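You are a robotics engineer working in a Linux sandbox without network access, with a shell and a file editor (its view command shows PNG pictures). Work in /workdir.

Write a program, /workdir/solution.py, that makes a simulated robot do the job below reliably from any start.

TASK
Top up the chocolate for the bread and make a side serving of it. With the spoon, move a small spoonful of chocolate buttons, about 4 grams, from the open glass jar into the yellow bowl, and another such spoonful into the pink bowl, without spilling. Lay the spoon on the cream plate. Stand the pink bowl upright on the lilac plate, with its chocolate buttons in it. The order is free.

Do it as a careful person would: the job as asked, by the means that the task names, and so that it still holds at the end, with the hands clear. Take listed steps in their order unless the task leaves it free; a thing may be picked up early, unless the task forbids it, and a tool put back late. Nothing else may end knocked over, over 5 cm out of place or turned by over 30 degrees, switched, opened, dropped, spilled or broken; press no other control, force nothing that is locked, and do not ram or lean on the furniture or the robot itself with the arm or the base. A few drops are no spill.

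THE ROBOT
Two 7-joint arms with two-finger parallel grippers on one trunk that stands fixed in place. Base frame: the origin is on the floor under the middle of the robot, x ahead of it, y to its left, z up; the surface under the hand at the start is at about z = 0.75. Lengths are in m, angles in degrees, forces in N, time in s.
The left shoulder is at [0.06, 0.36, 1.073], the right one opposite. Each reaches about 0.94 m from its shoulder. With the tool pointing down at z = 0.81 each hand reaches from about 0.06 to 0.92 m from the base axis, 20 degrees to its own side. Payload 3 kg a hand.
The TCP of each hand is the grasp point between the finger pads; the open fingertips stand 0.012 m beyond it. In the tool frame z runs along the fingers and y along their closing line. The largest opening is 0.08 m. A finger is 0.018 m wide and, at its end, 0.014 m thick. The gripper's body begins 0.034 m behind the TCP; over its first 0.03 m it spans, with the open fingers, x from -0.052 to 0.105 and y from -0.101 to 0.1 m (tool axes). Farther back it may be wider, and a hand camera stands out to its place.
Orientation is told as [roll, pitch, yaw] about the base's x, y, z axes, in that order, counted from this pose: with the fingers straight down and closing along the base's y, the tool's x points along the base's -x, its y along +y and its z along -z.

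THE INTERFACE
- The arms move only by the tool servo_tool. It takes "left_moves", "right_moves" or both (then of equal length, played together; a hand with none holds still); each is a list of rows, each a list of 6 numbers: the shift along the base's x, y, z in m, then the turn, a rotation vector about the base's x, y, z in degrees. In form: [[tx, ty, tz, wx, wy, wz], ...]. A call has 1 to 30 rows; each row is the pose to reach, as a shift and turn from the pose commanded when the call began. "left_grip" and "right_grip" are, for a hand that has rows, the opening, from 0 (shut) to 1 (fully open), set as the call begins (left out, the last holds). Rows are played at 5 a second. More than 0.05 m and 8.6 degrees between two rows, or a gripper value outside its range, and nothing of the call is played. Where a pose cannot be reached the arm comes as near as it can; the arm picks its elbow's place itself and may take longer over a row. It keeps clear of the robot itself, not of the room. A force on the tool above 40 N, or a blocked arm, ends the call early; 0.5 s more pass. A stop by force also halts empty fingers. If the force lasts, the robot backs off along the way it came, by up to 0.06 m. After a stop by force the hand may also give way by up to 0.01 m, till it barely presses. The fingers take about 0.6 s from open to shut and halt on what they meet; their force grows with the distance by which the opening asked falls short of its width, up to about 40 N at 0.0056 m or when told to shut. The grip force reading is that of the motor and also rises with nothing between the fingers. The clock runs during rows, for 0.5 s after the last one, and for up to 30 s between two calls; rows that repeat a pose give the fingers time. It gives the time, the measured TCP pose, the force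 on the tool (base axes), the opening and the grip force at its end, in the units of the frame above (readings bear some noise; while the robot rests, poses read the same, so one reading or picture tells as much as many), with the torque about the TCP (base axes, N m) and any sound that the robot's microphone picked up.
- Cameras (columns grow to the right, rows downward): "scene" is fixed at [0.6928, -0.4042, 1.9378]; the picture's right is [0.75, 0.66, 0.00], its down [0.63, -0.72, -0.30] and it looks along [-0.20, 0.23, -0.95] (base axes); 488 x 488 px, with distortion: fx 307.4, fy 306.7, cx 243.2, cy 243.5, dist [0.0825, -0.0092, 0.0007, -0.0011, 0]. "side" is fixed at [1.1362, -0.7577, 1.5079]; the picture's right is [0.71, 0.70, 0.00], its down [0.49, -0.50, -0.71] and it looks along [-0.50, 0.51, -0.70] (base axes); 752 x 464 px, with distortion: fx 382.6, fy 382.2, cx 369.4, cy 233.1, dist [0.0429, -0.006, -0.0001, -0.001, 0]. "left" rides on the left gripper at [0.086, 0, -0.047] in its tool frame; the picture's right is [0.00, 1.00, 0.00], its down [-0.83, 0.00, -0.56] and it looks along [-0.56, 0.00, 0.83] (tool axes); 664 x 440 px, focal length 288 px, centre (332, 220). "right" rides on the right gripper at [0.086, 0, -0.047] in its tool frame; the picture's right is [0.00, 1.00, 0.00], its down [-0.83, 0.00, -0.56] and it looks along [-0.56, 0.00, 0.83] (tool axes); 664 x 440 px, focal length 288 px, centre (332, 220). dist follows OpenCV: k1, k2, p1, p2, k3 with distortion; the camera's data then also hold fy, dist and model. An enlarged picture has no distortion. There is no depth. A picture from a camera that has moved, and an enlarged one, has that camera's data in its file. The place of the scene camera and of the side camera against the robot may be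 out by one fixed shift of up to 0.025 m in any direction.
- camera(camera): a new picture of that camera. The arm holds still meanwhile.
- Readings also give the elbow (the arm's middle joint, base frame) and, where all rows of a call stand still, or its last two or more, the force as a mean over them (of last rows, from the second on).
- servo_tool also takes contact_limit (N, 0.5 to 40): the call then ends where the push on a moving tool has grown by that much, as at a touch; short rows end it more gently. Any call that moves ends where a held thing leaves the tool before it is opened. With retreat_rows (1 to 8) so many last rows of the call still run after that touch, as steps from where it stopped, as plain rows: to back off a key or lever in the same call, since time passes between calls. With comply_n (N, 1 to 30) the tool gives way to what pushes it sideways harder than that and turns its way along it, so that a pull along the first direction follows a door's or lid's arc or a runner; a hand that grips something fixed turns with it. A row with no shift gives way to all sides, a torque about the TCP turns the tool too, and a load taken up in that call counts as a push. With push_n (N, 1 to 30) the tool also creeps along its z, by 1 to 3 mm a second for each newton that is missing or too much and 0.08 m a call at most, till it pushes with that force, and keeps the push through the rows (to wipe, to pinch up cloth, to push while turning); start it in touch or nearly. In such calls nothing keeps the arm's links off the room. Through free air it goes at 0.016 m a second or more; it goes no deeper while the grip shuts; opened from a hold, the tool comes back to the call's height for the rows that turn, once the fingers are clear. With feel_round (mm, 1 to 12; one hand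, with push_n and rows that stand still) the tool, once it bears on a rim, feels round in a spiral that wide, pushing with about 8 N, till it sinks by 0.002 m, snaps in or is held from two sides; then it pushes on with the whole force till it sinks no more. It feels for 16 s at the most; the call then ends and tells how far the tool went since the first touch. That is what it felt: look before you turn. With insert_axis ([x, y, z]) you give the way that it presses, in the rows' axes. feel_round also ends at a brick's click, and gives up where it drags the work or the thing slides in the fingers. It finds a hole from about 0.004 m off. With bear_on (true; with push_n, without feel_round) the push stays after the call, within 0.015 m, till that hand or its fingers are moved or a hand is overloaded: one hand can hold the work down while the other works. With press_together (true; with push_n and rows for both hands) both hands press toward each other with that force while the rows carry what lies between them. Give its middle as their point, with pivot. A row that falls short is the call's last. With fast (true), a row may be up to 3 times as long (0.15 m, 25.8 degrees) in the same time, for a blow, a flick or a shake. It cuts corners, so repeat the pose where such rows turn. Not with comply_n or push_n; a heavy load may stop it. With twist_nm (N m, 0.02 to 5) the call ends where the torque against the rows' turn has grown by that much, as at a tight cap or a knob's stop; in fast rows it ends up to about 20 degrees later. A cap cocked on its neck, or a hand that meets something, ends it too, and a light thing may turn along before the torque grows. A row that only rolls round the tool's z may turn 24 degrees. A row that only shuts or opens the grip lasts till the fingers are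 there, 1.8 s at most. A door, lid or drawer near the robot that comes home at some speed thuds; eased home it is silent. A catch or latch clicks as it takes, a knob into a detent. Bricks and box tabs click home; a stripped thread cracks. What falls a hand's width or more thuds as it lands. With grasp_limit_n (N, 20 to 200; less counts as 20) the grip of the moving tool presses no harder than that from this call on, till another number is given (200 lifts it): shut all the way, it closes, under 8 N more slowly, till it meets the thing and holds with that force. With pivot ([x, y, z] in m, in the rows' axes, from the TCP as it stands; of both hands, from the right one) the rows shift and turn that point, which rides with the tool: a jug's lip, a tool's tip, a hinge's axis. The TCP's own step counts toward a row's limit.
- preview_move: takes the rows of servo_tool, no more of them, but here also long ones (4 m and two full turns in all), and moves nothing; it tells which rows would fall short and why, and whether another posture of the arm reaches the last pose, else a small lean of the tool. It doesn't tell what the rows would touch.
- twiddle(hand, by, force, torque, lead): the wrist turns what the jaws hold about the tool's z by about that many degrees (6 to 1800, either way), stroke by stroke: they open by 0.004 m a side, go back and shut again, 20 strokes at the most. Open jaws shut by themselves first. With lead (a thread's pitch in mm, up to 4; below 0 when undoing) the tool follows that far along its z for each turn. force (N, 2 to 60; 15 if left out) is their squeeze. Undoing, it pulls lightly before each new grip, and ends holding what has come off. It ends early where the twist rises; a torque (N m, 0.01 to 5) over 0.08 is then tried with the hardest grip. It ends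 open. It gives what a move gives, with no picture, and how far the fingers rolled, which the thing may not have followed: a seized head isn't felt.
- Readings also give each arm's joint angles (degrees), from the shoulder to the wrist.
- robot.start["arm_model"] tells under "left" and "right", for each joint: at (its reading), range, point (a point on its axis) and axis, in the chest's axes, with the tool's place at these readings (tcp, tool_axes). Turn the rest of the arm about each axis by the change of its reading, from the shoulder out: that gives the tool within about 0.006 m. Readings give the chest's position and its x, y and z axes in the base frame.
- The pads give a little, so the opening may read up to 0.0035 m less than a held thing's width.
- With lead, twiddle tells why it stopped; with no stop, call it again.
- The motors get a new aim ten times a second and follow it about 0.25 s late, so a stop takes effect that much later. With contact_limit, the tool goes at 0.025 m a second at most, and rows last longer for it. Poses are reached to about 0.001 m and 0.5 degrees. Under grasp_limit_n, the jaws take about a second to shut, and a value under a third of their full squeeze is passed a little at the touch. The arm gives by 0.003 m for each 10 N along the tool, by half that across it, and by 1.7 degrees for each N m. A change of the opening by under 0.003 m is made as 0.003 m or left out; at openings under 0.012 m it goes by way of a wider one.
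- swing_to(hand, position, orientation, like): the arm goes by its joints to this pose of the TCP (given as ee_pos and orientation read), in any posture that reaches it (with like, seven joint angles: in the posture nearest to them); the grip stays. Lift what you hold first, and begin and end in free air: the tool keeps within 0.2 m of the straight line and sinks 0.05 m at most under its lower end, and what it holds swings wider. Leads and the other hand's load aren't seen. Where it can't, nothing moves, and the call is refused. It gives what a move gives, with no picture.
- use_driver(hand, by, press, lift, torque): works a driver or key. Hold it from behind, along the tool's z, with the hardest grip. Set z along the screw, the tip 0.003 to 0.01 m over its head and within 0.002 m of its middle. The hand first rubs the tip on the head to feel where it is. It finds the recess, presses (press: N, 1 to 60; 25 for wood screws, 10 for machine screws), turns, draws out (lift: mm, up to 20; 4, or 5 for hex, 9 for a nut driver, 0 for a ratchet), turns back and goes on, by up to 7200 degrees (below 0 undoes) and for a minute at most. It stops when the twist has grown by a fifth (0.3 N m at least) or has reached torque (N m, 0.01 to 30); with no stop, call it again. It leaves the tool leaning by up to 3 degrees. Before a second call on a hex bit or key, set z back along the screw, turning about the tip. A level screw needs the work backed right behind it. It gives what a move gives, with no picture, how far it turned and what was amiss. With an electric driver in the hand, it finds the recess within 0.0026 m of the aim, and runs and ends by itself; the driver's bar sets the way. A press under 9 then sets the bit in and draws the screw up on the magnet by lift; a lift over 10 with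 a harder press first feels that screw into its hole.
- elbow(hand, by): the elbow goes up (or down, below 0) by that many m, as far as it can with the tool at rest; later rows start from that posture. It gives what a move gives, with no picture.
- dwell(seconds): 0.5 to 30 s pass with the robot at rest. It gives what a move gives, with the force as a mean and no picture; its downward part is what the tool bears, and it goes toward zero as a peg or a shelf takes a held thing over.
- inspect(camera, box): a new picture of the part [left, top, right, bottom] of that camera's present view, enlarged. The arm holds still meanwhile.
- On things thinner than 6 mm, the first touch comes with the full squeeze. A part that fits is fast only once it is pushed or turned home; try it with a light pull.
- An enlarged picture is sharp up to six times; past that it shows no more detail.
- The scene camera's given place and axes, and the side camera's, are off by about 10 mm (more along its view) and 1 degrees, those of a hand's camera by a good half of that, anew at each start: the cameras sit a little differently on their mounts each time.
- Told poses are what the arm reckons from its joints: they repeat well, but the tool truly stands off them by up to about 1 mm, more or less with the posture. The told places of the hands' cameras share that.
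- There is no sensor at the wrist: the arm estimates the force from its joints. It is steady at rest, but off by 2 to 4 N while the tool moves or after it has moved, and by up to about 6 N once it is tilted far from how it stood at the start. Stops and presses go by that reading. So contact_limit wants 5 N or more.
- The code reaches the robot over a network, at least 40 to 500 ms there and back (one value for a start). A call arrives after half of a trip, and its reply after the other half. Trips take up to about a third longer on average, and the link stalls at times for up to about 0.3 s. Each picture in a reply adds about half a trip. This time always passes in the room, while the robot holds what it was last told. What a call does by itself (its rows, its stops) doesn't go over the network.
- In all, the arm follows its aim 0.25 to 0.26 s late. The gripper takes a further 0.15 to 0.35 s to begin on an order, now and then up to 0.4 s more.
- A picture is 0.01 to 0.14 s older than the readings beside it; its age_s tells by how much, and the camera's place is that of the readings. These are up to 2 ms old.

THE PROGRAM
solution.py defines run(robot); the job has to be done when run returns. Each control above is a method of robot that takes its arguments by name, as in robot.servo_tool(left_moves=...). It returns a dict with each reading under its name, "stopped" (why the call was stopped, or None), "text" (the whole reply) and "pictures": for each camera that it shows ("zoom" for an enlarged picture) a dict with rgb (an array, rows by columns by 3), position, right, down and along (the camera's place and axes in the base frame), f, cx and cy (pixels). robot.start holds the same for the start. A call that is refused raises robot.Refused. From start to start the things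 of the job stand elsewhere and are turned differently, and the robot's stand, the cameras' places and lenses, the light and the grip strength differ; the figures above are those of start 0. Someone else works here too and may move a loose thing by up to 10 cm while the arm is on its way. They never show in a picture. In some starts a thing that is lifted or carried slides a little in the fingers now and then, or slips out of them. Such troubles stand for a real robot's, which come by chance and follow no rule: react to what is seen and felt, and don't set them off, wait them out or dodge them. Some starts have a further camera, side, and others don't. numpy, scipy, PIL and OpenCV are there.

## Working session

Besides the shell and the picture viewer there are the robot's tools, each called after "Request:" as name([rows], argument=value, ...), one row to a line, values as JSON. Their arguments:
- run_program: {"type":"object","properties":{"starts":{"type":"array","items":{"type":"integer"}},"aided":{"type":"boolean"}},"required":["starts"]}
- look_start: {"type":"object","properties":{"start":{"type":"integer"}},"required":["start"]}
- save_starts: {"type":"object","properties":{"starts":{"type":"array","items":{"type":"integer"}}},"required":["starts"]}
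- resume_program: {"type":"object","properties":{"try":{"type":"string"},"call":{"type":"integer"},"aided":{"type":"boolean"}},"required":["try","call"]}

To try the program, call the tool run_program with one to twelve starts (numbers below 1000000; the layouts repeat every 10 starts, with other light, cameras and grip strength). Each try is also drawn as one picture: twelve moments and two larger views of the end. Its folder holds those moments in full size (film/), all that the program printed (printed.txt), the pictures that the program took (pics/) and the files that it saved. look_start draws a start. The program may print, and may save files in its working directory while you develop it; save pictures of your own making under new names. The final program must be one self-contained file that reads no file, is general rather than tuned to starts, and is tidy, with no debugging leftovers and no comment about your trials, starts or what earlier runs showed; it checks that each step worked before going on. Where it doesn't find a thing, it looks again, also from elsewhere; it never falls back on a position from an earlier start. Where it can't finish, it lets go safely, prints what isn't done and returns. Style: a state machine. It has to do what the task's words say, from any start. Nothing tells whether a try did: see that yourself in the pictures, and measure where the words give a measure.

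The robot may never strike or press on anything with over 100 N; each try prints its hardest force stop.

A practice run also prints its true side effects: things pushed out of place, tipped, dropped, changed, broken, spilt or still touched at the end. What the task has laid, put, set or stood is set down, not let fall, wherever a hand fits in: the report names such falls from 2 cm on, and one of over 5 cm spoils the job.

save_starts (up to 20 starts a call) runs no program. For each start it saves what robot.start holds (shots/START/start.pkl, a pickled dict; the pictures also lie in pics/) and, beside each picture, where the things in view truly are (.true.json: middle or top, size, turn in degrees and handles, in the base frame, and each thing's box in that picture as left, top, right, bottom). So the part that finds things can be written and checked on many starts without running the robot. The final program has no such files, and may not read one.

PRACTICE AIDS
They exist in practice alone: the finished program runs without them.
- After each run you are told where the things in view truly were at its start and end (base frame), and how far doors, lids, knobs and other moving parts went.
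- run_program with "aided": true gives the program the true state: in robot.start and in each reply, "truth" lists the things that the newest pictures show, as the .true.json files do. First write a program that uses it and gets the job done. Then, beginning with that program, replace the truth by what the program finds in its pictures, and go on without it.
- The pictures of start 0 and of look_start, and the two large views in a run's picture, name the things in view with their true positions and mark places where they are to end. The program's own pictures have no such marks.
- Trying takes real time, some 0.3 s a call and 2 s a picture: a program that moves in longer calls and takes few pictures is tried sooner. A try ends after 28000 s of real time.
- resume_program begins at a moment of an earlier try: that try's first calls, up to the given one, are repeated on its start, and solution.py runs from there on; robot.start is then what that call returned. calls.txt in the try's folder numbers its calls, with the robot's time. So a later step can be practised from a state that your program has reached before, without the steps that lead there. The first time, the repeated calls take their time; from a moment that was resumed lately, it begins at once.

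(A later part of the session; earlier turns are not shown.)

Request:
run_program(starts=[117,114], aided=true)

```text
start 117: the program ran to its end; ended at 351 s after 207 calls; force stops 0; side effects: spoon is still touched; spoon was dropped, not set down; spoon was let fall 10 cm into its place; picture: runs/028_start117/film.png
truly, at the start (base frame, m): spoon middle [0.416, 0.23, 0.759], turned 18.0 degrees; glass jar middle [0.678, 0.238, 0.804], turned 34.0 degrees; yellow bowl middle [0.632, -0.018, 0.775], turned -44.0 degrees; pink bowl middle [0.388, -0.086, 0.775], turned 39.0 degrees; plate middle [0.452, -0.317, 0.759], turned 123.0 degrees; plate middle [0.935, -0.288, 0.759], turned -3.0 degrees; chocolate chip middle [0.607, 0.001, 0.76], turned 13.0 degrees; chocolate chip middle [0.627, 0.0, 0.759], turned -44.0 degrees; chocolate chip middle [0.644, -0.005, 0.759], turned -103.0 degrees; chocolate chip middle [0.628, -0.053, 0.773], turned 21.0 degrees; chocolate chip middle [0.61, -0.019, 0.76], turned 21.0 degrees; chocolate chip middle [0.614, -0.052, 0.767], turned -81.0 degrees; chocolate chip middle [0.628, -0.02, 0.759], turned -132.0 degrees; chocolate chip middle [0.641, -0.018, 0.759], turned -47.0 degrees; chocolate chip middle [0.605, -0.03, 0.76], turned -4.0 degrees; chocolate chip middle [0.79, 0.073, 0.777], turned -166.0 degrees
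truly, at the end (base frame, m): spoon middle [0.525, 0.133, 0.983], turned -86.0 degrees; glass jar middle [0.678, 0.238, 0.804], turned 34.0 degrees; yellow bowl middle [0.632, -0.018, 0.775], turned -44.0 degrees; pink bowl middle [0.388, -0.086, 0.775], turned 39.0 degrees; plate middle [0.452, -0.317, 0.759], turned 123.0 degrees; plate middle [0.935, -0.288, 0.759], turned -3.0 degrees; chocolate chip middle [0.607, 0.001, 0.76], turned 13.0 degrees; chocolate chip middle [0.627, 0.0, 0.759], turned -44.0 degrees; chocolate chip middle [0.61, -0.019, 0.76], turned 21.0 degrees; chocolate chip middle [0.644, -0.005, 0.759], turned -103.0 degrees; chocolate chip middle [0.605, -0.03, 0.76], turned -4.0 degrees; chocolate chip middle [0.628, -0.02, 0.759], turned -132.0 degrees; chocolate chip middle [0.641, -0.018, 0.759], turned -47.0 degrees; chocolate chip middle [0.612, -0.039, 0.76], turned -139.0 degrees; chocolate chip middle [0.633, -0.033, 0.759], turned 14.0 degrees; chocolate chip middle [0.626, -0.043, 0.769], turned 112.0 degrees
inspect: dropped
fetch_spoon: the spoon is not in the fingers

start 114: the program ran to its end; ended at 455 s after 298 calls; force stops 0; side effects: spoon was dropped, not set down; spoon was let fall 21 cm into its place; picture: runs/028_start114/film.png
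truly, at the start (base frame, m): spoon middle [0.422, 0.238, 0.759], turned 89.0 degrees; glass jar middle [0.667, 0.27, 0.804], turned 103.0 degrees; yellow bowl middle [0.636, -0.08, 0.775], turned -84.0 degrees; pink bowl middle [0.38, -0.028, 0.775], turned 36.0 degrees; plate middle [0.504, -0.297, 0.759], turned -120.0 degrees; plate middle [0.783, -0.358, 0.759], turned 128.0 degrees; chocolate chip middle [0.79, 0.073, 0.777], turned -166.0 degrees; chocolate chip middle [0.806, 0.078, 0.777], turned 117.0 degrees; chocolate chip middle [0.801, 0.071, 0.779], turned -147.0 degrees; chocolate chip middle [0.775, 0.058, 0.766], turned 155.0 degrees; chocolate chip middle [0.823, 0.111, 0.765], turned 127.0 degrees; chocolate chip middle [0.822, 0.086, 0.777], turned 97.0 degrees; chocolate chip middle [0.813, 0.068, 0.777], turned 141.0 degrees; chocolate chip middle [0.792, 0.047, 0.777], turned 85.0 degrees; chocolate chip middle [0.775, 0.047, 0.766], turned -94.0 degrees; chocolate chip middle [0.803, 0.057, 0.777], turned 18.0 degrees
truly, at the end (base frame, m): spoon middle [0.532, 0.012, 0.76], turned 93.0 degrees; glass jar middle [0.667, 0.27, 0.804], turned 103.0 degrees; yellow bowl middle [0.636, -0.08, 0.775], turned -84.0 degrees; pink bowl middle [0.403, 0.046, 0.775], turned 30.0 degrees; plate middle [0.504, -0.297, 0.759], turned -120.0 degrees; plate middle [0.783, -0.358, 0.759], turned 128.0 degrees
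solution.py:371: RuntimeWarning: Mean of empty slice.
  scores = np.array([edge(slopes_soft, centres, np.array(radius), 0).mean(axis=1) for radius in radii])
  ret = um.true_divide(
inspect: dropped
fetch_spoon: the spoon is not in the fingers
fetch_spoon: the spoon is not in the fingers
fetch_spoon: the right arm was stopped: stopped in row 6 (right hand): the force on the tool changed by as much as was asked; the commanded pose now lies on the row's line, as far along as the tool got
Not done: the yellow bowl got about 0.0 g
Not done: the pink bowl got about 0.0 g
Not done: laying the spoon on the cream plate
Not done: standing the pink bowl on the lilac plate
```

```bash
cd /workdir && for d in runs/028_*; do echo $d; grep -A140 DROP $d/log.txt | cut -c1-150 | sed 's/^   fit 1//' | tr '\n' '|' ; echo; done
```

```text
runs/028_start114
145 DROP show [0.524, 0.134, 0.973]|147 inspect !! Trouble('dropped') 0.0298 0.08|160 recover -> choose cpu 0.0| up 0.06| DOWN 0.06| up 0.15| DOWN 0.13| up 0.15| DOWN 0.12| up 0.17| DOWN 0.18| up 0.19| DOWN 0.19|208 fetch_spoon !! Trouble('the spoon is not in the fingers') 0.08 0.0|221 recover -> choose cpu 0.0| up 0.15| DOWN 0.13| up 0.17| DOWN 0.14| up 0.16| DOWN 0.13| up 0.19| DOWN 0.17|246 fetch_spoon !! Trouble('the spoon is not in the fingers') 0.08 0.0|259 recover -> choose cpu 0.0| up 0.14| DOWN 0.12| up 0.15| DOWN 0.12| up 0.12| DOWN 0.18| up 0.11| DOWN 0.18|276 fetch_spoon -> choose cpu 2.1| up 0.15| DOWN 0.13| up 0.15| DOWN 0.13| up 0.13| DOWN 0.16| up 0.12| DOWN 0.17|295 fetch_spoon -> choose cpu 2.3| up 0.15| DOWN 0.12| up 0.16| DOWN 0.12| up 0.11| DOWN 0.13| up 0.14| DOWN 0.14|308 fetch_spoon -> choose cpu 2.1| up 0.14| DOWN 0.14| up 0.14| DOWN 0.14| up 0.08| DOWN 0.13| up 0.08| DOWN 0.13|318 fetch_spoon -> choose cpu 2.3|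 up 0.13| DOWN 0.12| up 0.13| DOWN 0.12| up 0.15| DOWN 0.14| up 0.15| DOWN 0.13| up 0.13| DOWN 0.11| up 0.14| DOWN 0.12|334 fetch_spoon -> choose cpu 3.4| up 0.14| DOWN 0.14| up 0.15| DOWN 0.14| up 0.08| DOWN 0.14| up 0.11| DOWN 0.17|344 fetch_spoon -> choose cpu 2.0| up 0.14| DOWN 0.12| up 0.15| DOWN 0.12| up 0.12| DOWN 0.11| up 0.11| DOWN 0.18|356 fetch_spoon -> choose cpu 2.1| up 0.13| DOWN 0.13| up 0.13| DOWN 0.13| up 0.13| DOWN 0.12| up 0.14| DOWN 0.12| up 0.15| DOWN 0.14| up 0.14| DOWN 0.14| up 0.16| DOWN 0.17|395 fetch_spoon -> choose cpu 6.9| up 0.14| DOWN 0.13| up 0.14| DOWN 0.13| up 0.14| DOWN 0.12| up 0.14| DOWN 0.13| up 0.14| DOWN 0.13| up 0.13| DOWN 0.13| up 0.16| DOWN 0.17|416 fetch_spoon -> choose cpu 4.6| up 0.14| DOWN 0.13| up 0.15| DOWN 0.13| up 0.17| DOWN 0.19|430 fetch_spoon -> choose cpu 1.7| up 0.12| DOWN 0.13| up 0.15| DOWN 0.13| up 0.17| DOWN 0.16|450 fetch_spoon !! Trouble("the right arm was stopped: stopped in row 6 (right hand): the force on the tool changed by as much as was asked; the comma|
runs/028_start117
123 DROP show [0.524, 0.134, 0.973]|125 inspect !! Trouble('dropped') 0.0297 0.0798|138 recover -> choose cpu 0.0| up 0.03| DOWN 0.04| up -0.03| up 0.03| DOWN 0.01| DOWN 0.02| up 0.17| DOWN 0.16| up 0.18| DOWN 0.19| up 0.16| DOWN 0.19|183 fetch_spoon -> choose cpu 4.8 left (0.061, 0, True) 0.0386|206 shift_spoon -> choose cpu 0.8| up 0.12| DOWN 0.12| up 0.12| DOWN 0.12| up 0.16| DOWN 0.13| up 0.15| DOWN 0.14| up 0.21| DOWN 0.2| up 0.23| DOWN 0.21|234 fetch_spoon !! Trouble('the spoon is not in the fingers') 0.0797 0.0|247 recover -> choose cpu 0.0| up 0.17| DOWN 0.12| up 0.17| DOWN 0.12| up 0.21| DOWN 0.21| up 0.22| DOWN 0.23|255 fetch_spoon -> choose cpu 2.1| up 0.12| DOWN 0.14| up 0.12| DOWN 0.14| up 0.16| DOWN 0.16| up 0.16| DOWN 0.17|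 up 0.26| DOWN 0.25| up 0.26| DOWN 0.24|271 fetch_spoon -> choose cpu 3.8| up 0.11| DOWN 0.12| up 0.15| DOWN 0.12| up 0.14| DOWN 0.18| up 0.14| DOWN 0.17|282 fetch_spoon -> choose cpu 2.2| up 0.16| DOWN 0.17| up 0.15| DOWN 0.15| up 0.26| DOWN 0.26| up 0.25| DOWN 0.26|306 fetch_spoon -> choose cpu 2.2 right (-0.008, 180, True) 0.0071|332 hand_over -> choose cpu 0.3 left (-0.077, None, False) 0.0027|   fit 3 up 0.39|   counts [0]|351 inspect -> scoop cpu 0.8 0 {'yellow bowl': 0, 'pink bowl': 0} slip [1.2, -0.5, -2.8, -1.0, -1.5, -0.2] d 0.0175 0.0027|RECOVERED|
```

```bash
cd /workdir && ls && wc -l src/*.py src_v4/*.py && diff -r src src_v4 | head -400
```

```text
__pycache__
build.sh
cal0.py
cnt.py
col.pkl
counts.pkl
dev.py
drops.py
ed.py
ends.py
evalc.py
ex.sh
exp
fake.py
feat.py
feat2.py
feats.pkl
feats_old.pkl
labels.py
last.sh
lg.sh
lib0.py
lr.py
mined.pkl
mk_spoonset.py
mont.py
mount0L.npy
mounts.pkl
newcount.py
ov.py
pic.py
pics
runs
shots
show.py
sm.sh
solution.py
spoonset.pkl
src
src_v1
src_v2
src_v3
src_v4
start0
sub.py
t1.py
t10.py
t11.py
t12.py
t13.py
t14.py
t15.py
t16.py
t17.py
t2.py
t3.py
t4.py
t5.py
t6.py
t7.py
t8.py
t9.py
v
    95 src/a_head.py
    78 src/b_kin.py
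    89 src/c_view.py
   143 src/e_round.py
   146 src/f_spoon.py
   316 src/g_arm.py
   173 src/h_count.py
   152 src/i_find.py
   372 src/k_spoonwork.py
   163 src/m_bowl.py
   241 src/p_job.py
     4 src/z_run.py
    94 src_v4/a_head.py
    78 src_v4/b_kin.py
    89 src_v4/c_view.py
   143 src_v4/e_round.py
   130 src_v4/f_spoon.py
   315 src_v4/g_arm.py
   173 src_v4/h_count.py
   152 src_v4/i_find.py
   359 src_v4/k_spoonwork.py
   163 src_v4/m_bowl.py
   239 src_v4/p_job.py
     4 src_v4/z_run.py
  3911 total
diff -r src/a_head.py src_v4/a_head.py
2d1
< from itertools import product
diff -r src/f_spoon.py src_v4/f_spoon.py
14,16c14
< SPOON_BALANCE = 0.03
< # The spoon's pose when it lies face down instead, on its tip and its neck.
< FACE_DOWN = pose([0.0, 0.0, 0.0188], turn("y", 4.1) @ turn("x", 180))
---
> SPOON_BALANCE = 0.015
41,54d38
< 
< 
< def lie(face_down):
<     return FACE_DOWN if face_down else np.eye(4)
< 
< 
< def is_face_down(spoon):
<     return bool(spoon[2, 2] < 0)
< 
< 
< def lowest_line(along, face_down):
<     """The height over the table of the lying spoon's lowest line, at places along it."""
<     _, edge, under = spoon_section(along)
<     return place(lie(face_down), np.stack([along, 0 * along, edge if face_down else under], -1))[..., 2]
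diff -r src/g_arm.py src_v4/g_arm.py
248,249c248
<         self.table, self.things = NOMINAL_TABLE, {}
<         self.spoon, self.spoon_fell = None, False
---
>         self.table, self.things, self.spoon = NOMINAL_TABLE, {}, None
288c287
<     def lying(self, middle, heading, face_down=False):
---
>     def lying(self, middle, heading):
290c289
<         return pose(np.r_[middle[:2], self.table], turn("z", heading)) @ lie(face_down)
---
>         return pose(np.r_[middle[:2], self.table], turn("z", heading))
292c291
<     def resting(self, middle, heading, face_down=False):
---
>     def resting(self, middle, heading):
302c301
<         lifts = (heights - lowest_line(along, face_down) + np.outer(slopes, along)).max(axis=1)
---
>         lifts = (heights - spoon_section(along)[2] + np.outer(slopes, along)).max(axis=1)
304c303
<         return pose(np.r_[middle[:2], lifts[best]], turn("z", heading) @ turn("y", pitches[best])) @ lie(face_down)
---
>         return pose(np.r_[middle[:2], lifts[best]], turn("z", heading) @ turn("y", pitches[best]))
diff -r src/i_find.py src_v4/i_find.py
133c133
<         for guess, face_down in product(guesses, (False, True) if room.spoon_fell else (False,)):
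---
>         for guess in guesses:
135,136c135,136
<                 start = settle(guess[:3, 3], bearing(guess[:3, 0]), face_down)
<                 if settle == room.lying or start[2, 3] > room.table + lie(face_down)[2, 3] + 0.002:
---
>                 start = settle(guess[:3, 3], bearing(guess[:3, 0]))
>                 if settle == room.lying or start[2, 3] > room.table + 0.002:
138c138
<                     fits.append((score, settle(spoon[:3, 3], bearing(spoon[:3, 0]), face_down)))
---
>                     fits.append((score, settle(spoon[:3, 3], bearing(spoon[:3, 0]))))
diff -r src/k_spoonwork.py src_v4/k_spoonwork.py
7,9c7,9
< # A grasp: where along the spoon it is, how the hand is turned, and how the spoon lies. Edge grasps come from above;
< # the flat one comes from behind and takes the handle by its faces, so that the spoon can neither sag nor roll.
< Grasp = namedtuple("Grasp", "along flip face_down", defaults=[False])
---
> # A grasp: where along the spoon it is, and how the hand is turned. Edge grasps come from above; the flat one
> # comes from behind and takes the handle by its faces, so that the spoon can neither sag nor roll.
> Grasp = namedtuple("Grasp", "along flip")
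12,14c12
< TURNING_GRASP = Grasp(-0.008, 180, True)
< EDGE_GRASPS = (GIVING_GRASPS + [Grasp(*where) for where in product((-0.012, 0.061, -0.04), (0, 180))]
<                + [Grasp(*where, True) for where in product((-0.008, 0.061, -0.04, -0.07), (0, 180))])
---
> EDGE_GRASPS = GIVING_GRASPS + [Grasp(along, flip) for along in (-0.012, 0.061, -0.04) for flip in (0, 180)]
21,23c19,20
<     edge = place(lie(grasp.face_down), [grasp.along, 0.0, spoon_section(grasp.along)[1]])
<     tool = pose([edge[0], 0.0, max(FINGER_END + 0.0008, edge[2] + 0.005)], turn("z", grasp.flip) @ TOOL_DOWN)
<     return np.linalg.inv(lie(grasp.face_down)) @ tool
---
>     height = max(FINGER_END + 0.0008, spoon_section(grasp.along)[1] + 0.005)
>     return pose([grasp.along, 0.0, height], turn("z", grasp.flip) @ TOOL_DOWN)
100,105d96
<     def face_down(self):
<         if self.arm and not self.flat:
<             return self.grasp.face_down
<         return is_face_down(self.pose if self.arm else self.room.spoon)
< 
<     @property
133,134c124
<         arm, spoon, face_down = self.arm, self.pose, self.face_down
<         self.room.spoon_fell = face_down or self.flat or not self.gripped
---
>         arm, spoon = self.arm, self.pose
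136c126
<         self.room.spoon = self.room.resting(spoon[:3, 3], bearing(spoon[:3, 0]), face_down)
---
>         self.room.spoon = self.room.resting(spoon[:3, 3], bearing(spoon[:3, 0]))
211c201
<         places = [self.room.lying(middle, heading, self.grasp.face_down) for heading in range(0, 360, 30)
---
>         places = [self.room.lying(middle, heading) for heading in range(0, 360, 30)
236,237c226
<                 tip = [x, y, self.room.table + 0.14] + 0.08 * flat(heading)
<                 spoon = spoon_at(tip, heading, 35.0) @ lie(self.grasp.face_down)
---
>                 spoon = spoon_at([x, y, self.room.table + 0.14] + 0.08 * flat(heading), heading, 35.0)
287c276
<         way = self.level() if self.flat and not self.face_down else [self.arm.raised(self.arm.pose, 0.15)]
---
>         way = self.level() if self.flat else [self.arm.raised(self.arm.pose, 0.15)]
337c326
<         """Hold the spoon level and face up between the arms."""
---
>         """Hold the spoon level between the arms."""
340,341d328
<         if self.face_down:
<             self.arm.go(goals)
diff -r src/p_job.py src_v4/p_job.py
52c52
<         if self.spoon.arm and (self.short_bowl or self.spoon.face_down):
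---
>         if self.spoon.arm and self.short_bowl:
71,72d70
<         if self.spoon.face_down and not self.spoon.flat:
<             return [(self.rig.right, TURNING_GRASP)]
83c81
<             if grasp.face_down == is_face_down(spoon) and failures < 2 and self.spoon.can_take(arm, grasp, spoon):
---
>             if failures < 2 and self.spoon.can_take(arm, grasp, spoon):
```

```bash
cd /workdir && cat src/a_head.py src/c_view.py src/e_round.py src/f_spoon.py
```

```text
from collections import namedtuple
from itertools import product

import cv2
import numpy as np
from scipy import ndimage
from scipy.optimize import least_squares
from scipy.spatial import Delaunay
from scipy.spatial.distance import cdist
from scipy.spatial.transform import Rotation

UP = np.array([0.0, 0.0, 1.0])
NOMINAL_TABLE = 0.75
TOOL_DOWN = np.diag([-1.0, 1.0, -1.0])
CAMERA_AT = np.array([0.086, 0.0, -0.047])
CAMERA_AXES = np.array([[0.0, -0.829, -0.559], [1.0, 0.0, 0.0], [0.0, -0.559, 0.829]])


class Trouble(Exception):
    """A step did not go as planned."""


class ShortOfGoal(Trouble):
    """An arm did not get all the way."""


def turn(axis, degrees):
    """The matrix of a turn about an axis, given as 'x', 'y', 'z' or as a unit vector."""
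    axis = np.eye(3)["xyz".index(axis)] if isinstance(axis, str) else axis
    return cv2.Rodrigues(np.asarray(axis, float) * np.radians(degrees))[0]


def turn_between(first, second):
    """The rotation vector, in degrees and base axes, that takes one set of axes to another."""
    return Rotation.from_matrix(second @ first.T).as_rotvec(degrees=True)


def flat(heading):
    return np.array([np.cos(np.radians(heading)), np.sin(np.radians(heading)), 0.0])


def bearing(vector):
    return float(np.degrees(np.arctan2(vector[1], vector[0])))


def wrap(degrees):
    return (degrees + 180.0) % 360.0 - 180.0


def pose(position, axes=None):
    frame = np.eye(4)
    frame[:3, 3] = position
    if axes is not None:
        frame[:3, :3] = axes
    return frame


def place(frame, points):
    return np.asarray(points, float) @ frame[:3, :3].T + frame[:3, 3]


def shifted(frame, by):
    return pose(frame[:3, 3] + by, frame[:3, :3])


def between(first, second, step=0.03, angle=6.0):
    """Evenly spaced poses that lead from the first pose (left out) to the second."""
    shift = second[:3, 3] - first[:3, 3]
    spin = np.radians(turn_between(first[:3, :3], second[:3, :3]))
    count = max(1, int(np.ceil(max(np.linalg.norm(shift) / step, np.degrees(np.linalg.norm(spin)) / angle))))
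    return [pose(first[:3, 3] + shift * k / count, cv2.Rodrigues(spin * k / count)[0] @ first[:3, :3])
            for k in range(1, count + 1)]


def through(poses, step=0.03, angle=6.0):
    """The way from the first pose (left out) through all the others."""
    return [goal for first, second in zip(poses, poses[1:]) for goal in between(first, second, step, angle)]


def apart(first, second):
    """How far two poses are from each other, in m and in degrees."""
    return np.linalg.norm(first[:3, 3] - second[:3, 3]), np.linalg.norm(turn_between(first[:3, :3], second[:3, :3]))


def span(first, second):
    """The level distance between two points."""
    return float(np.linalg.norm(np.asarray(first)[:2] - np.asarray(second)[:2]))


def camera_pose(target, distance, heading, dip, roll=0.0):
    """The tool pose whose camera looks at the target along a heading, dip degrees below level."""
    along = turn("z", heading) @ turn("y", dip)[:, 0]
    right = turn(along, roll) @ flat(heading + 90)
    axes = Rotation.from_matrix(np.c_[right, np.cross(along, right), along] @ CAMERA_AXES.T).as_matrix()
    return pose(np.asarray(target) - along * distance - axes @ CAMERA_AT, axes)


class View:
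    """A picture and its camera; mount is the camera's shift and turn against its told place."""

    def __init__(self, picture, mount=None, white=None):
        self.rgb = np.ascontiguousarray(picture["rgb"]).astype(np.uint8)
        self.told_at = np.array(picture["position"], float)
        self.told_axes = Rotation.from_matrix(np.c_[picture["right"], picture["down"], picture["along"]]).as_matrix()
        self.focal = np.array([picture["f"], picture.get("fy", picture["f"])], float)
        self.middle = np.array([picture["cx"], picture["cy"]], float)
        if np.any(picture.get("dist", 0.0)):
            lens = np.array([[self.focal[0], 0, self.middle[0]], [0, self.focal[1], self.middle[1]], [0, 0, 1]])
            self.rgb = cv2.undistort(self.rgb, lens, np.array(picture["dist"], float))
        self.size = np.array(self.rgb.shape[1::-1])
        self.mount(np.zeros(6) if mount is None else mount)
        self.clear = np.ones(self.rgb.shape[:2], np.uint8)
        self.white = self.table_colour(white)

    def mount(self, offset):
        self.at = self.told_at + self.told_axes @ offset[:3]
        self.axes = self.told_axes @ cv2.Rodrigues(np.array(offset[3:], float))[0]

    def project(self, points):
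        local = (np.asarray(points, float) - self.at) @ self.axes
        return local[..., :2] / np.maximum(local[..., 2:], 1e-3) * self.focal + self.middle

    def rays(self, pixels):
        plane = (np.asarray(pixels, float) - self.middle) / self.focal
        return np.concatenate([plane, np.ones(plane.shape[:-1] + (1,))], -1) @ self.axes.T

    def at_height(self, pixels, z):
        rays = self.rays(pixels)
        return self.at + rays * (z - self.at[2]) / rays[..., 2:]

    def shows(self, pixels, border=2):
        return np.all((pixels >= border) & (pixels <= self.size - 1 - border), axis=-1)

    def sample(self, image, points):
        """The image's values where the points (a 2-d array of them) are seen, and which are in it."""
        pixels = self.project(points).astype(np.float32)
        values = cv2.remap(image, pixels[..., 0], pixels[..., 1], cv2.INTER_LINEAR, borderMode=cv2.BORDER_REPLICATE)
        clear = cv2.remap(self.clear, pixels[..., 0], pixels[..., 1], cv2.INTER_NEAREST)
        return values, self.shows(pixels) & (clear > 0)

    def metres_per_pixel(self, point):
        return float((np.asarray(point) - self.at) @ self.axes[:, 2] / self.focal[0])

    def hide(self, corners):
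        """Leave out the part of the picture that a convex body covers."""
        corners = np.asarray(corners)
        corners = corners[(corners - self.at) @ self.axes[:, 2] > 0.01]
        if len(corners) > 2:
            outline = cv2.convexHull(np.clip(self.project(corners), -2e4, 2e4).astype(np.int32))
            cv2.fillConvexPoly(self.clear, outline, 0)

    def table_colour(self, hint):
        """The bare table's colour in this picture; hint is its colour in another of this camera."""
        if hint is None:
            x, y = np.meshgrid(np.arange(0.36, 0.95, 0.01), np.arange(-0.48, 0.6, 0.01))
            colours, seen = self.sample(self.rgb, np.dstack([x, y, np.full_like(x, NOMINAL_TABLE)]))
            hint = np.median(colours[seen] if seen.sum() > 200 else self.rgb.reshape(-1, 3), axis=0)
        colours = self.rgb[::4, ::4].reshape(-1, 3) + 6.0
        hue = np.log(colours[:, ::2] / colours[:, 1:2]) - np.log((hint[::2] + 6.0) / (hint[1] + 6.0))
        alike = (np.abs(hue).max(axis=1) < 0.05) & (colours[:, 1] > 0.55 * hint[1])
        return np.median(colours[alike], axis=0) - 6.0 if alike.mean() > 0.05 else hint

    def tints(self, blur=1.0):
        """Brightness, redness and blueness against the table, as logarithms."""
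        logs = np.log((cv2.GaussianBlur(self.rgb.astype(np.float32), (0, 0), blur) + 6) / np.float32(self.white + 6))
        return logs[..., 1], logs[..., 0] - logs[..., 1], logs[..., 2] - logs[..., 1]

    def relative(self):
        return self.rgb / np.float32(self.white)


def level_grid(low, high, cell, z):
    """Points of a level grid, x along the rows and y along the columns."""
    x, y = np.meshgrid(np.arange(low[0], high[0], cell), np.arange(low[1], high[1], cell), indexing="ij")
    return np.dstack([x, y, np.full_like(x, z)])


def box_corners(low, high):
    return np.array([[x, y, z] for x in (low[0], high[0]) for y in (low[1], high[1]) for z in (low[2], high[2])])


def disc(radius):
    steps = np.arange(-int(radius), int(radius) + 1)
    return (np.hypot(steps[:, None], steps) <= radius).astype(np.uint8)


# A round thing: the radius and height of its rim, the radius and height of its coloured part, the
# slope of the view up to which the rim is its outline, and the mix of colours that sets it off.
Kind = namedtuple("Kind", "radius height patch patch_height slope mix")
KINDS = {
    "jar": Kind(0.0460, 0.1090, 0.034, 0.025, 9.0, (0.33, 0.33, 0.33)),
    "yellow bowl": Kind(0.0603, 0.0480, 0.056, 0.040, 0.35, (1.0, 0.0, -1.0)),
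    "pink bowl": Kind(0.0603, 0.0480, 0.056, 0.040, 0.35, (1.0, -1.0, 0.0)),
    "cream plate": Kind(0.0744, 0.0175, 0.070, 0.015, 1.0, (0.0, 1.2, -1.0)),
    "lilac plate": Kind(0.0744, 0.0175, 0.070, 0.015, 1.0, (0.0, -1.0, 1.0)),
}
JAR_WALL = 0.003
PLATE_FLOOR = 0.0105
# The upper side of the dishes: distances from the axis, and the heights there.
SECTIONS = {"plate": ([0.055, 0.071, 0.0744], [PLATE_FLOOR, 0.019, 0.018]),
            "bowl": ([0.025, 0.045, 0.057, 0.0603], [0.005, 0.018, 0.05, 0.05])}
WORK_LOW, WORK_HIGH = np.array([0.14, -0.70]), np.array([1.14, 0.74])
Rim = namedtuple("Rim", "centre radius support pixels view")


def colour_mask(view, name):
    bright, red, blue = view.tints()
    if name == "yellow bowl":
        return (red > 0.24) & (blue < -0.75)
    if name == "cream plate":
        return (blue < -0.07) & (blue > -0.27) & (red > -0.02) & (red < 0.14) & (bright > -0.22)
    if name == "lilac plate":
        return (red + blue > 0.22) & (blue > 0.07) & (red > 0.0) & (red < 0.34) & (bright > -1.8)
    pink = (red > 0.28) & (blue > -0.16) & (bright > -1.1)
    if name == "pink bowl":
        return pink
    return (red > 0.05) & (blue > -0.38) & (blue < 0.03) & (bright < -0.75) & ~pink


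def round_scores(view, name, table, low, high):
    """Places on a grid, a score up to 1 for a round thing's colours there, and how much of it would be seen."""
    kind, cell = KINDS[name], 0.004
    points = level_grid(np.asarray(low)[:2] - 0.1, np.asarray(high)[:2] + 0.1, cell, table + kind.patch_height)
    share, seen = view.sample(colour_mask(view, name).astype(np.float32), points)
    seen = seen.astype(np.float32)
    inner = disc(kind.patch / cell).astype(np.float32)
    outer = disc(kind.radius / cell + 7).astype(np.float32)
    outer -= np.pad(disc(kind.radius / cell + 2), 5)

    def mean(values, kernel):
        return cv2.filter2D(values, -1, kernel / kernel.sum(), borderType=cv2.BORDER_CONSTANT)

    score = mean(share * seen, inner) / (0.25 + 0.75 * mean(seen, inner)) - mean(share * seen, outer)
    return points.reshape(-1, 3) - UP * kind.patch_height, score.ravel(), mean(seen, inner).ravel()


def spot_round(view, name, table, low=WORK_LOW, high=WORK_HIGH, avoid=()):
    """The likeliest rough place of a round thing by its colour, away from places to avoid, and its score."""
    places, scores, _ = round_scores(view, name, table, low, high)
    for centre in avoid:
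        scores[np.linalg.norm(places - centre, axis=1) < 0.06] = 0.0
    return places[scores.argmax()], float(scores.max())


def has_moved(view, name, centre):
    """Whether a view, which may show only a part of the place, speaks against a round thing standing there."""
    places, scores, seen = round_scores(view, name, centre[2], centre - 0.04, centre + 0.04)
    near = np.linalg.norm(places - centre, axis=1) < 0.012
    most = seen[near].mean() / (0.25 + 0.75 * seen[near].mean())
    return scores.max() > scores[near].max() + 0.15 or (most > 0.3 and scores[near].max() < 0.2 * most)


def fit_circle(points, centre, radius):
    def misfit(guess):
        return np.r_[np.linalg.norm(points - guess[:2], axis=1) - guess[2], 0.3 * (guess[2] - radius)]

    fit = least_squares(misfit, np.r_[centre, radius], loss="cauchy", f_scale=4e-4, x_scale=1e-3)
    return fit.x[:2], fit.x[2], np.abs(fit.fun[:-1])


def trace_rim(view, name, near, reach=0.012, spread=0.0):
    """The rim of a round thing that stands within reach of near; spread is the doubt about its size."""
    kind = KINDS[name]
    z = near[2] + kind.height
    fine = max(0.0005, 0.8 * view.metres_per_pixel(np.r_[near[:2], z]))
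    cell, half = 0.0004, kind.radius + reach + spread + 0.008
    points = level_grid(near[:2] - half, near[:2] + half, cell, z)
    image = view.relative() @ np.float32(kind.mix)
    image = cv2.GaussianBlur(image, (0, 0), max(0.5, 0.5 * cell / view.metres_per_pixel(points[0, 0])))
    patch, seen = view.sample(image, points)
    seen = ndimage.minimum_filter(seen, 7)
    slopes = np.dstack([ndimage.gaussian_filter(patch, fine / cell, order=order) for order in ((1, 0), (0, 1))])
    slopes *= seen[..., None] * fine / cell
    slopes_soft = slopes / (np.linalg.norm(slopes, axis=2, keepdims=True) + (0.004 if name == "jar" else 0.01))
    angles = np.linspace(0, 2 * np.pi, 120, endpoint=False)
    outward = np.c_[np.cos(angles), np.sin(angles)]
    to_camera = view.at - np.r_[near[:2], z]
    outward = outward[(outward @ to_camera[:2] - kind.radius) / to_camera[2] < kind.slope]

    def edge(field, centres, radii, order):
        """How much of a rim's edge there is at the radii from the centres, in each direction."""
        def fall(offset):
            at = centres[..., None, :] + outward * (radii[..., None, None] + offset)
            at = np.moveaxis((at - points[0, 0, :2]) / cell, -1, 0)
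            return -sum(ndimage.map_coordinates(field[..., k], at, order=order) * outward[:, k] for k in (0, 1))
        if name == "jar":
            return np.sqrt(np.abs(fall(-JAR_WALL / 2) * fall(JAR_WALL / 2)))
        return fall(0.0)

    steps = np.arange(-reach, reach + 1e-6, 0.0008 if name == "jar" else 0.001)
    centres = near[:2] + np.dstack(np.meshgrid(steps, steps, indexing="ij")).reshape(-1, 2)
    radii = kind.radius + np.linspace(-spread, spread, 1 + 2 * int(np.ceil(spread / 0.0009)))
    scores = np.array([edge(slopes_soft, centres, np.array(radius), 0).mean(axis=1) for radius in radii])
    which, where = np.unravel_index(np.argmax(scores), scores.shape)
    centre, radius = centres[where], radii[which]
    for window in (0.0022, 0.0014):
        offsets = np.linspace(-window, window, 29)
        profile = edge(slopes, centre, radius + offsets, 1)
        peak = profile.argmax(axis=0)
        strong = (peak > 0) & (peak < len(offsets) - 1) & (profile.max(axis=0) > (0.002 if name == "jar" else 0.006))
        if strong.sum() < 15:
            return Rim(np.r_[centre, near[2]], radius, 0.0, None, view)
        found = centre + outward[strong] * (radius + offsets[peak[strong]])[:, None]
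        centre, radius, misfit = fit_circle(found, centre, radius)
    good = misfit < max(0.0005 if name == "jar" else 0.0009, 0.6 * fine)
    pixels = view.project(np.c_[found[good], np.full(good.sum(), z)])
    return Rim(np.r_[centre, near[2]], radius, good.sum() / len(angles), pixels, view)


def fit_mount(rims, name, centre):
    """The camera's offset and the thing's place that fit rims seen from several poses, and the misfit."""
    kind = KINDS[name]

    def misfits(guess):
        parts = []
        for rim in rims:
            rim.view.mount(guess[:6])
            points = rim.view.at_height(rim.pixels, guess[8] + kind.height)
            parts.append((np.linalg.norm(points[:, :2] - guess[6:8], axis=1) - kind.radius) / np.sqrt(len(points)))
        return parts

    def cost(guess):
        doubts = np.r_[guess[:3] / 0.006, guess[3:6] / 0.012, (guess[8] - NOMINAL_TABLE) / 0.002]
        return np.concatenate([part / 0.0004 for part in misfits(guess)] + [doubts])

    guess = least_squares(cost, np.r_[np.zeros(6), centre], x_scale=1e-3).x
    return guess[:6], guess[6:], max(np.linalg.norm(part) for part in misfits(guess))


# The spoon as it lies on a table, x from its middle towards the tip: x, half width and height of its
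# edge, and the height of its underside, in mm.
SPOON_SHAPE = np.array([
    [-94.5, 0.0, 2.0, 1.0], [-93.0, 3.3, 1.9, 0.9], [-90.0, 5.2, 1.7, 0.6], [-85.0, 5.8, 1.4, 0.3],
    [-75.0, 5.7, 1.5, 0.3], [-65.0, 5.5, 2.3, 1.2], [-55.0, 5.2, 3.4, 2.3], [-45.0, 4.8, 5.0, 3.9],
    [-25.0, 4.0, 8.6, 7.5], [-5.0, 3.2, 12.6, 11.5], [15.0, 2.4, 16.3, 15.2], [25.0, 2.5, 17.0, 15.9],
    [32.0, 3.0, 16.2, 15.0], [35.5, 4.5, 15.3, 13.0], [38.5, 10.2, 14.6, 9.5], [44.5, 15.4, 13.8, 5.0],
    [52.0, 18.4, 13.0, 1.8], [61.0, 19.6, 12.3, 0.1], [70.0, 18.7, 11.9, 0.2], [78.5, 15.8, 11.7, 2.2],
    [86.0, 11.8, 11.7, 5.2], [92.0, 6.9, 11.9, 8.8], [94.3, 3.4, 12.0, 10.8], [94.6, 0.0, 12.0, 11.2]]) / 1000
SPOON_TIP = np.array([0.0946, 0.0, 0.012])
SPOON_HOLLOW = np.array([0.065, 0.0, 0.008])
SPOON_BALANCE = 0.03
# The spoon's pose when it lies face down instead, on its tip and its neck.
FACE_DOWN = pose([0.0, 0.0, 0.0188], turn("y", 4.1) @ turn("x", 180))


def spoon_outline(count=140):
    """Points round the spoon's edge and the directions along it."""
    half = SPOON_SHAPE[:, :3]
    ring = np.r_[half, half[-2::-1] * [1, -1, 1]]
    run = np.r_[0, np.cumsum(np.linalg.norm(np.diff(ring, axis=0), axis=1))]

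    def at(lengths):
        return np.column_stack([np.interp(lengths % run[-1], run, ring[:, k]) for k in range(3)])

    lengths = np.linspace(0, run[-1], count, endpoint=False)
    along = at(lengths + 0.0015) - at(lengths - 0.0015)
    return at(lengths), along / np.linalg.norm(along, axis=1)[:, None]


OUTLINE, OUTLINE_ALONG = spoon_outline()
OUTLINE_OUT = np.cross(UP, OUTLINE_ALONG)
SPOON_POINTS = OUTLINE[::6]


def spoon_section(along):
    """The spoon's half width, the height of its edge and that of its underside at places along it."""
    return [np.interp(along, SPOON_SHAPE[:, 0], SPOON_SHAPE[:, k]) for k in (1, 2, 3)]


def lie(face_down):
    return FACE_DOWN if face_down else np.eye(4)


def is_face_down(spoon):
    return bool(spoon[2, 2] < 0)


def lowest_line(along, face_down):
    """The height over the table of the lying spoon's lowest line, at places along it."""
    _, edge, under = spoon_section(along)
    return place(lie(face_down), np.stack([along, 0 * along, edge if face_down else under], -1))[..., 2]


def edge_field(image, blur, faint):
    """The squared directions of an image's edges (xx, xy, yy), each edge counting up to 1."""
    image = cv2.GaussianBlur(image.astype(np.float32), (0, 0), blur)
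    across, down = (cv2.Sobel(image, -1, *order, ksize=3) * blur / 8 for order in ((1, 0), (0, 1)))
    return np.dstack([across * across, across * down, down * down]) / (across ** 2 + down ** 2 + faint ** 2)[..., None]


def spot_spoon(view, table, low=WORK_LOW, high=WORK_HIGH):
    """The likeliest rough pose of the spoon, as a glinting grey shape on a plain ground, and a score up to 1."""
    cell = 0.002
    points = level_grid(np.asarray(low)[:2] - 0.12, np.asarray(high)[:2] + 0.12, cell, table + 0.010)
    tints, seen = view.sample(np.dstack(view.tints(0.6)), points)
    bright = tints[..., 0]
    ground = cv2.medianBlur(np.clip(bright * 60 + 180, 0, 255).astype(np.uint8), 41) / 60.0 - 3.0
    marked = np.clip((np.abs(bright - ground) - 0.2) / 0.25, 0, 1).astype(np.float32) * seen
    marked = cv2.morphologyEx(marked, cv2.MORPH_CLOSE, disc(2))
    metal = marked * (np.abs(tints[..., 1]) < 0.3) * (np.abs(tints[..., 2]) < 0.35) * (ground > -0.8)
    stem = cv2.GaussianBlur(cv2.dilate(metal, disc(1)), (0, 0), 1.0)
    around = cv2.GaussianBlur(np.maximum(marked, 0.3 * ~seen).astype(np.float32), (0, 0), 1.0)
    filled = cv2.filter2D(metal, -1, disc(8) / np.float32(disc(8).sum()))
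    starts = np.argwhere((filled > 0.3) & (filled > cv2.dilate(filled, disc(4)) - 0.12))
    starts = starts[np.argsort(-filled[tuple(starts.T)])[:3000]]
    handle = np.c_[np.linspace(-0.155, -0.035, 15), np.zeros(15), np.zeros(15)]
    ring = np.array([flat(angle) * [0.044, 0.033, 0] for angle in range(-140, 141, 20)])
    beside = np.r_[handle + [0, 0.018, 0], handle - [0, 0.018, 0], [[-0.175, 0, 0], [-0.185, 0, 0]] * 3]

    def read(image, offsets):
        at = starts[:, None] + np.round(offsets[:, :2] / cell).astype(int)
        return image[np.clip(at[..., 0], 0, image.shape[0] - 1), np.clip(at[..., 1], 0, image.shape[1] - 1)].mean(axis=1)

    best = 0.0, None
    for heading in range(0, 360, 3) if len(starts) else ():
        axes = turn("z", heading)
        score = np.minimum(filled[tuple(starts.T)] - read(around, ring @ axes.T), 0.7) / 0.7
        score = np.maximum(score, 0) * (read(stem, handle @ axes.T) - read(around, beside @ axes.T))
        if score.max() > best[0]:
            hollow = np.r_[points[tuple(starts[score.argmax()])][:2], table]
            best = float(score.max()), pose(hollow - axes[:, 0] * SPOON_HOLLOW[0], axes)
    return best[1], best[0]


def fit_spoon(views, frame, spread, pivot=np.zeros(3), part=None):
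    """The spoon's pose that best lays its outline on the edges in the views, and a score up to 1.

    spread is the doubt about the frame: three shifts in m and three turns in degrees about the pivot,
    all in the spoon's axes. part picks the points of the outline that count.
    """
    part = np.ones(len(OUTLINE), bool) if part is None else part
    spread, random = np.asarray(spread, float), np.random.default_rng(0)
    weight, fields = 1 + 3 * OUTLINE_OUT[part, 0] ** 2, []
    for view in views:
        scale = view.metres_per_pixel(place(frame, OUTLINE[part].mean(axis=0)))
        field = edge_field(view.tints(0.5)[0], max(0.6, 0.0002 / scale), 0.09) * view.clear[..., None]
        fields.append((view, scale, field))

    def frames(guesses):
        spins = Rotation.from_rotvec(guesses[:, 3:] * spread[3:], degrees=True).as_matrix()
        shifts = guesses[:, :3] * spread[:3] + pivot - spins @ pivot
        return place(frame, shifts), frame[:3, :3] @ spins

    def scores(guesses, blurred, width):
        shifts, spins = frames(guesses)
        total, counted = 0.0, 0.0
        for view, field in blurred:
            def spots(points):
                return view.project(points[part] @ spins.transpose(0, 2, 1) + shifts[:, None]).astype(np.float32)

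            def read(pixels):
                return cv2.remap(field, pixels[..., 0], pixels[..., 1], cv2.INTER_LINEAR)

            on = spots(OUTLINE)
            along = spots(OUTLINE + 0.001 * OUTLINE_ALONG) - on
            along /= np.linalg.norm(along, axis=-1, keepdims=True) + 1e-9
            edge, beside = read(on), read(spots(OUTLINE + (0.0016 + 2 * width) * OUTLINE_OUT))
            fit = ((edge[..., 2] - edge[..., 0]) * (along[..., 0] ** 2 - along[..., 1] ** 2)
                   - 4 * edge[..., 1] * along[..., 0] * along[..., 1])
            total = total + (fit - 0.7 * (beside[..., 0] + beside[..., 2])) @ weight
            counted += view.sample(view.clear, place(frame, OUTLINE[part])[None])[1][0] @ weight
        return total / max(counted, 0.5 * weight.sum())

    middle, scatter = np.zeros(6), np.eye(6)
    for width, tries, rounds in ((0.002, 1500, 3), (0.0008, 500, 4), (0.0003, 300, 6)):
        blurred = [(view, cv2.GaussianBlur(field, (0, 0), max(0.4, width / scale))) for view, scale, field in fields]
        for _ in range(rounds):
            guesses = middle + random.standard_normal((tries, 6)) @ np.linalg.cholesky(scatter + 1e-5 * np.eye(6)).T
            merit = scores(guesses, blurred, width) - 0.002 * (guesses ** 2).sum(axis=1)
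            elite = guesses[np.argsort(merit)[-30:]]
            middle, scatter = elite.mean(axis=0), 1.5 * np.cov(elite.T) + 0.1 * scatter
    shifts, spins = frames(middle[None])
    return pose(shifts[0], spins[0]), float(scores(middle[None], blurred, width)[0])
```

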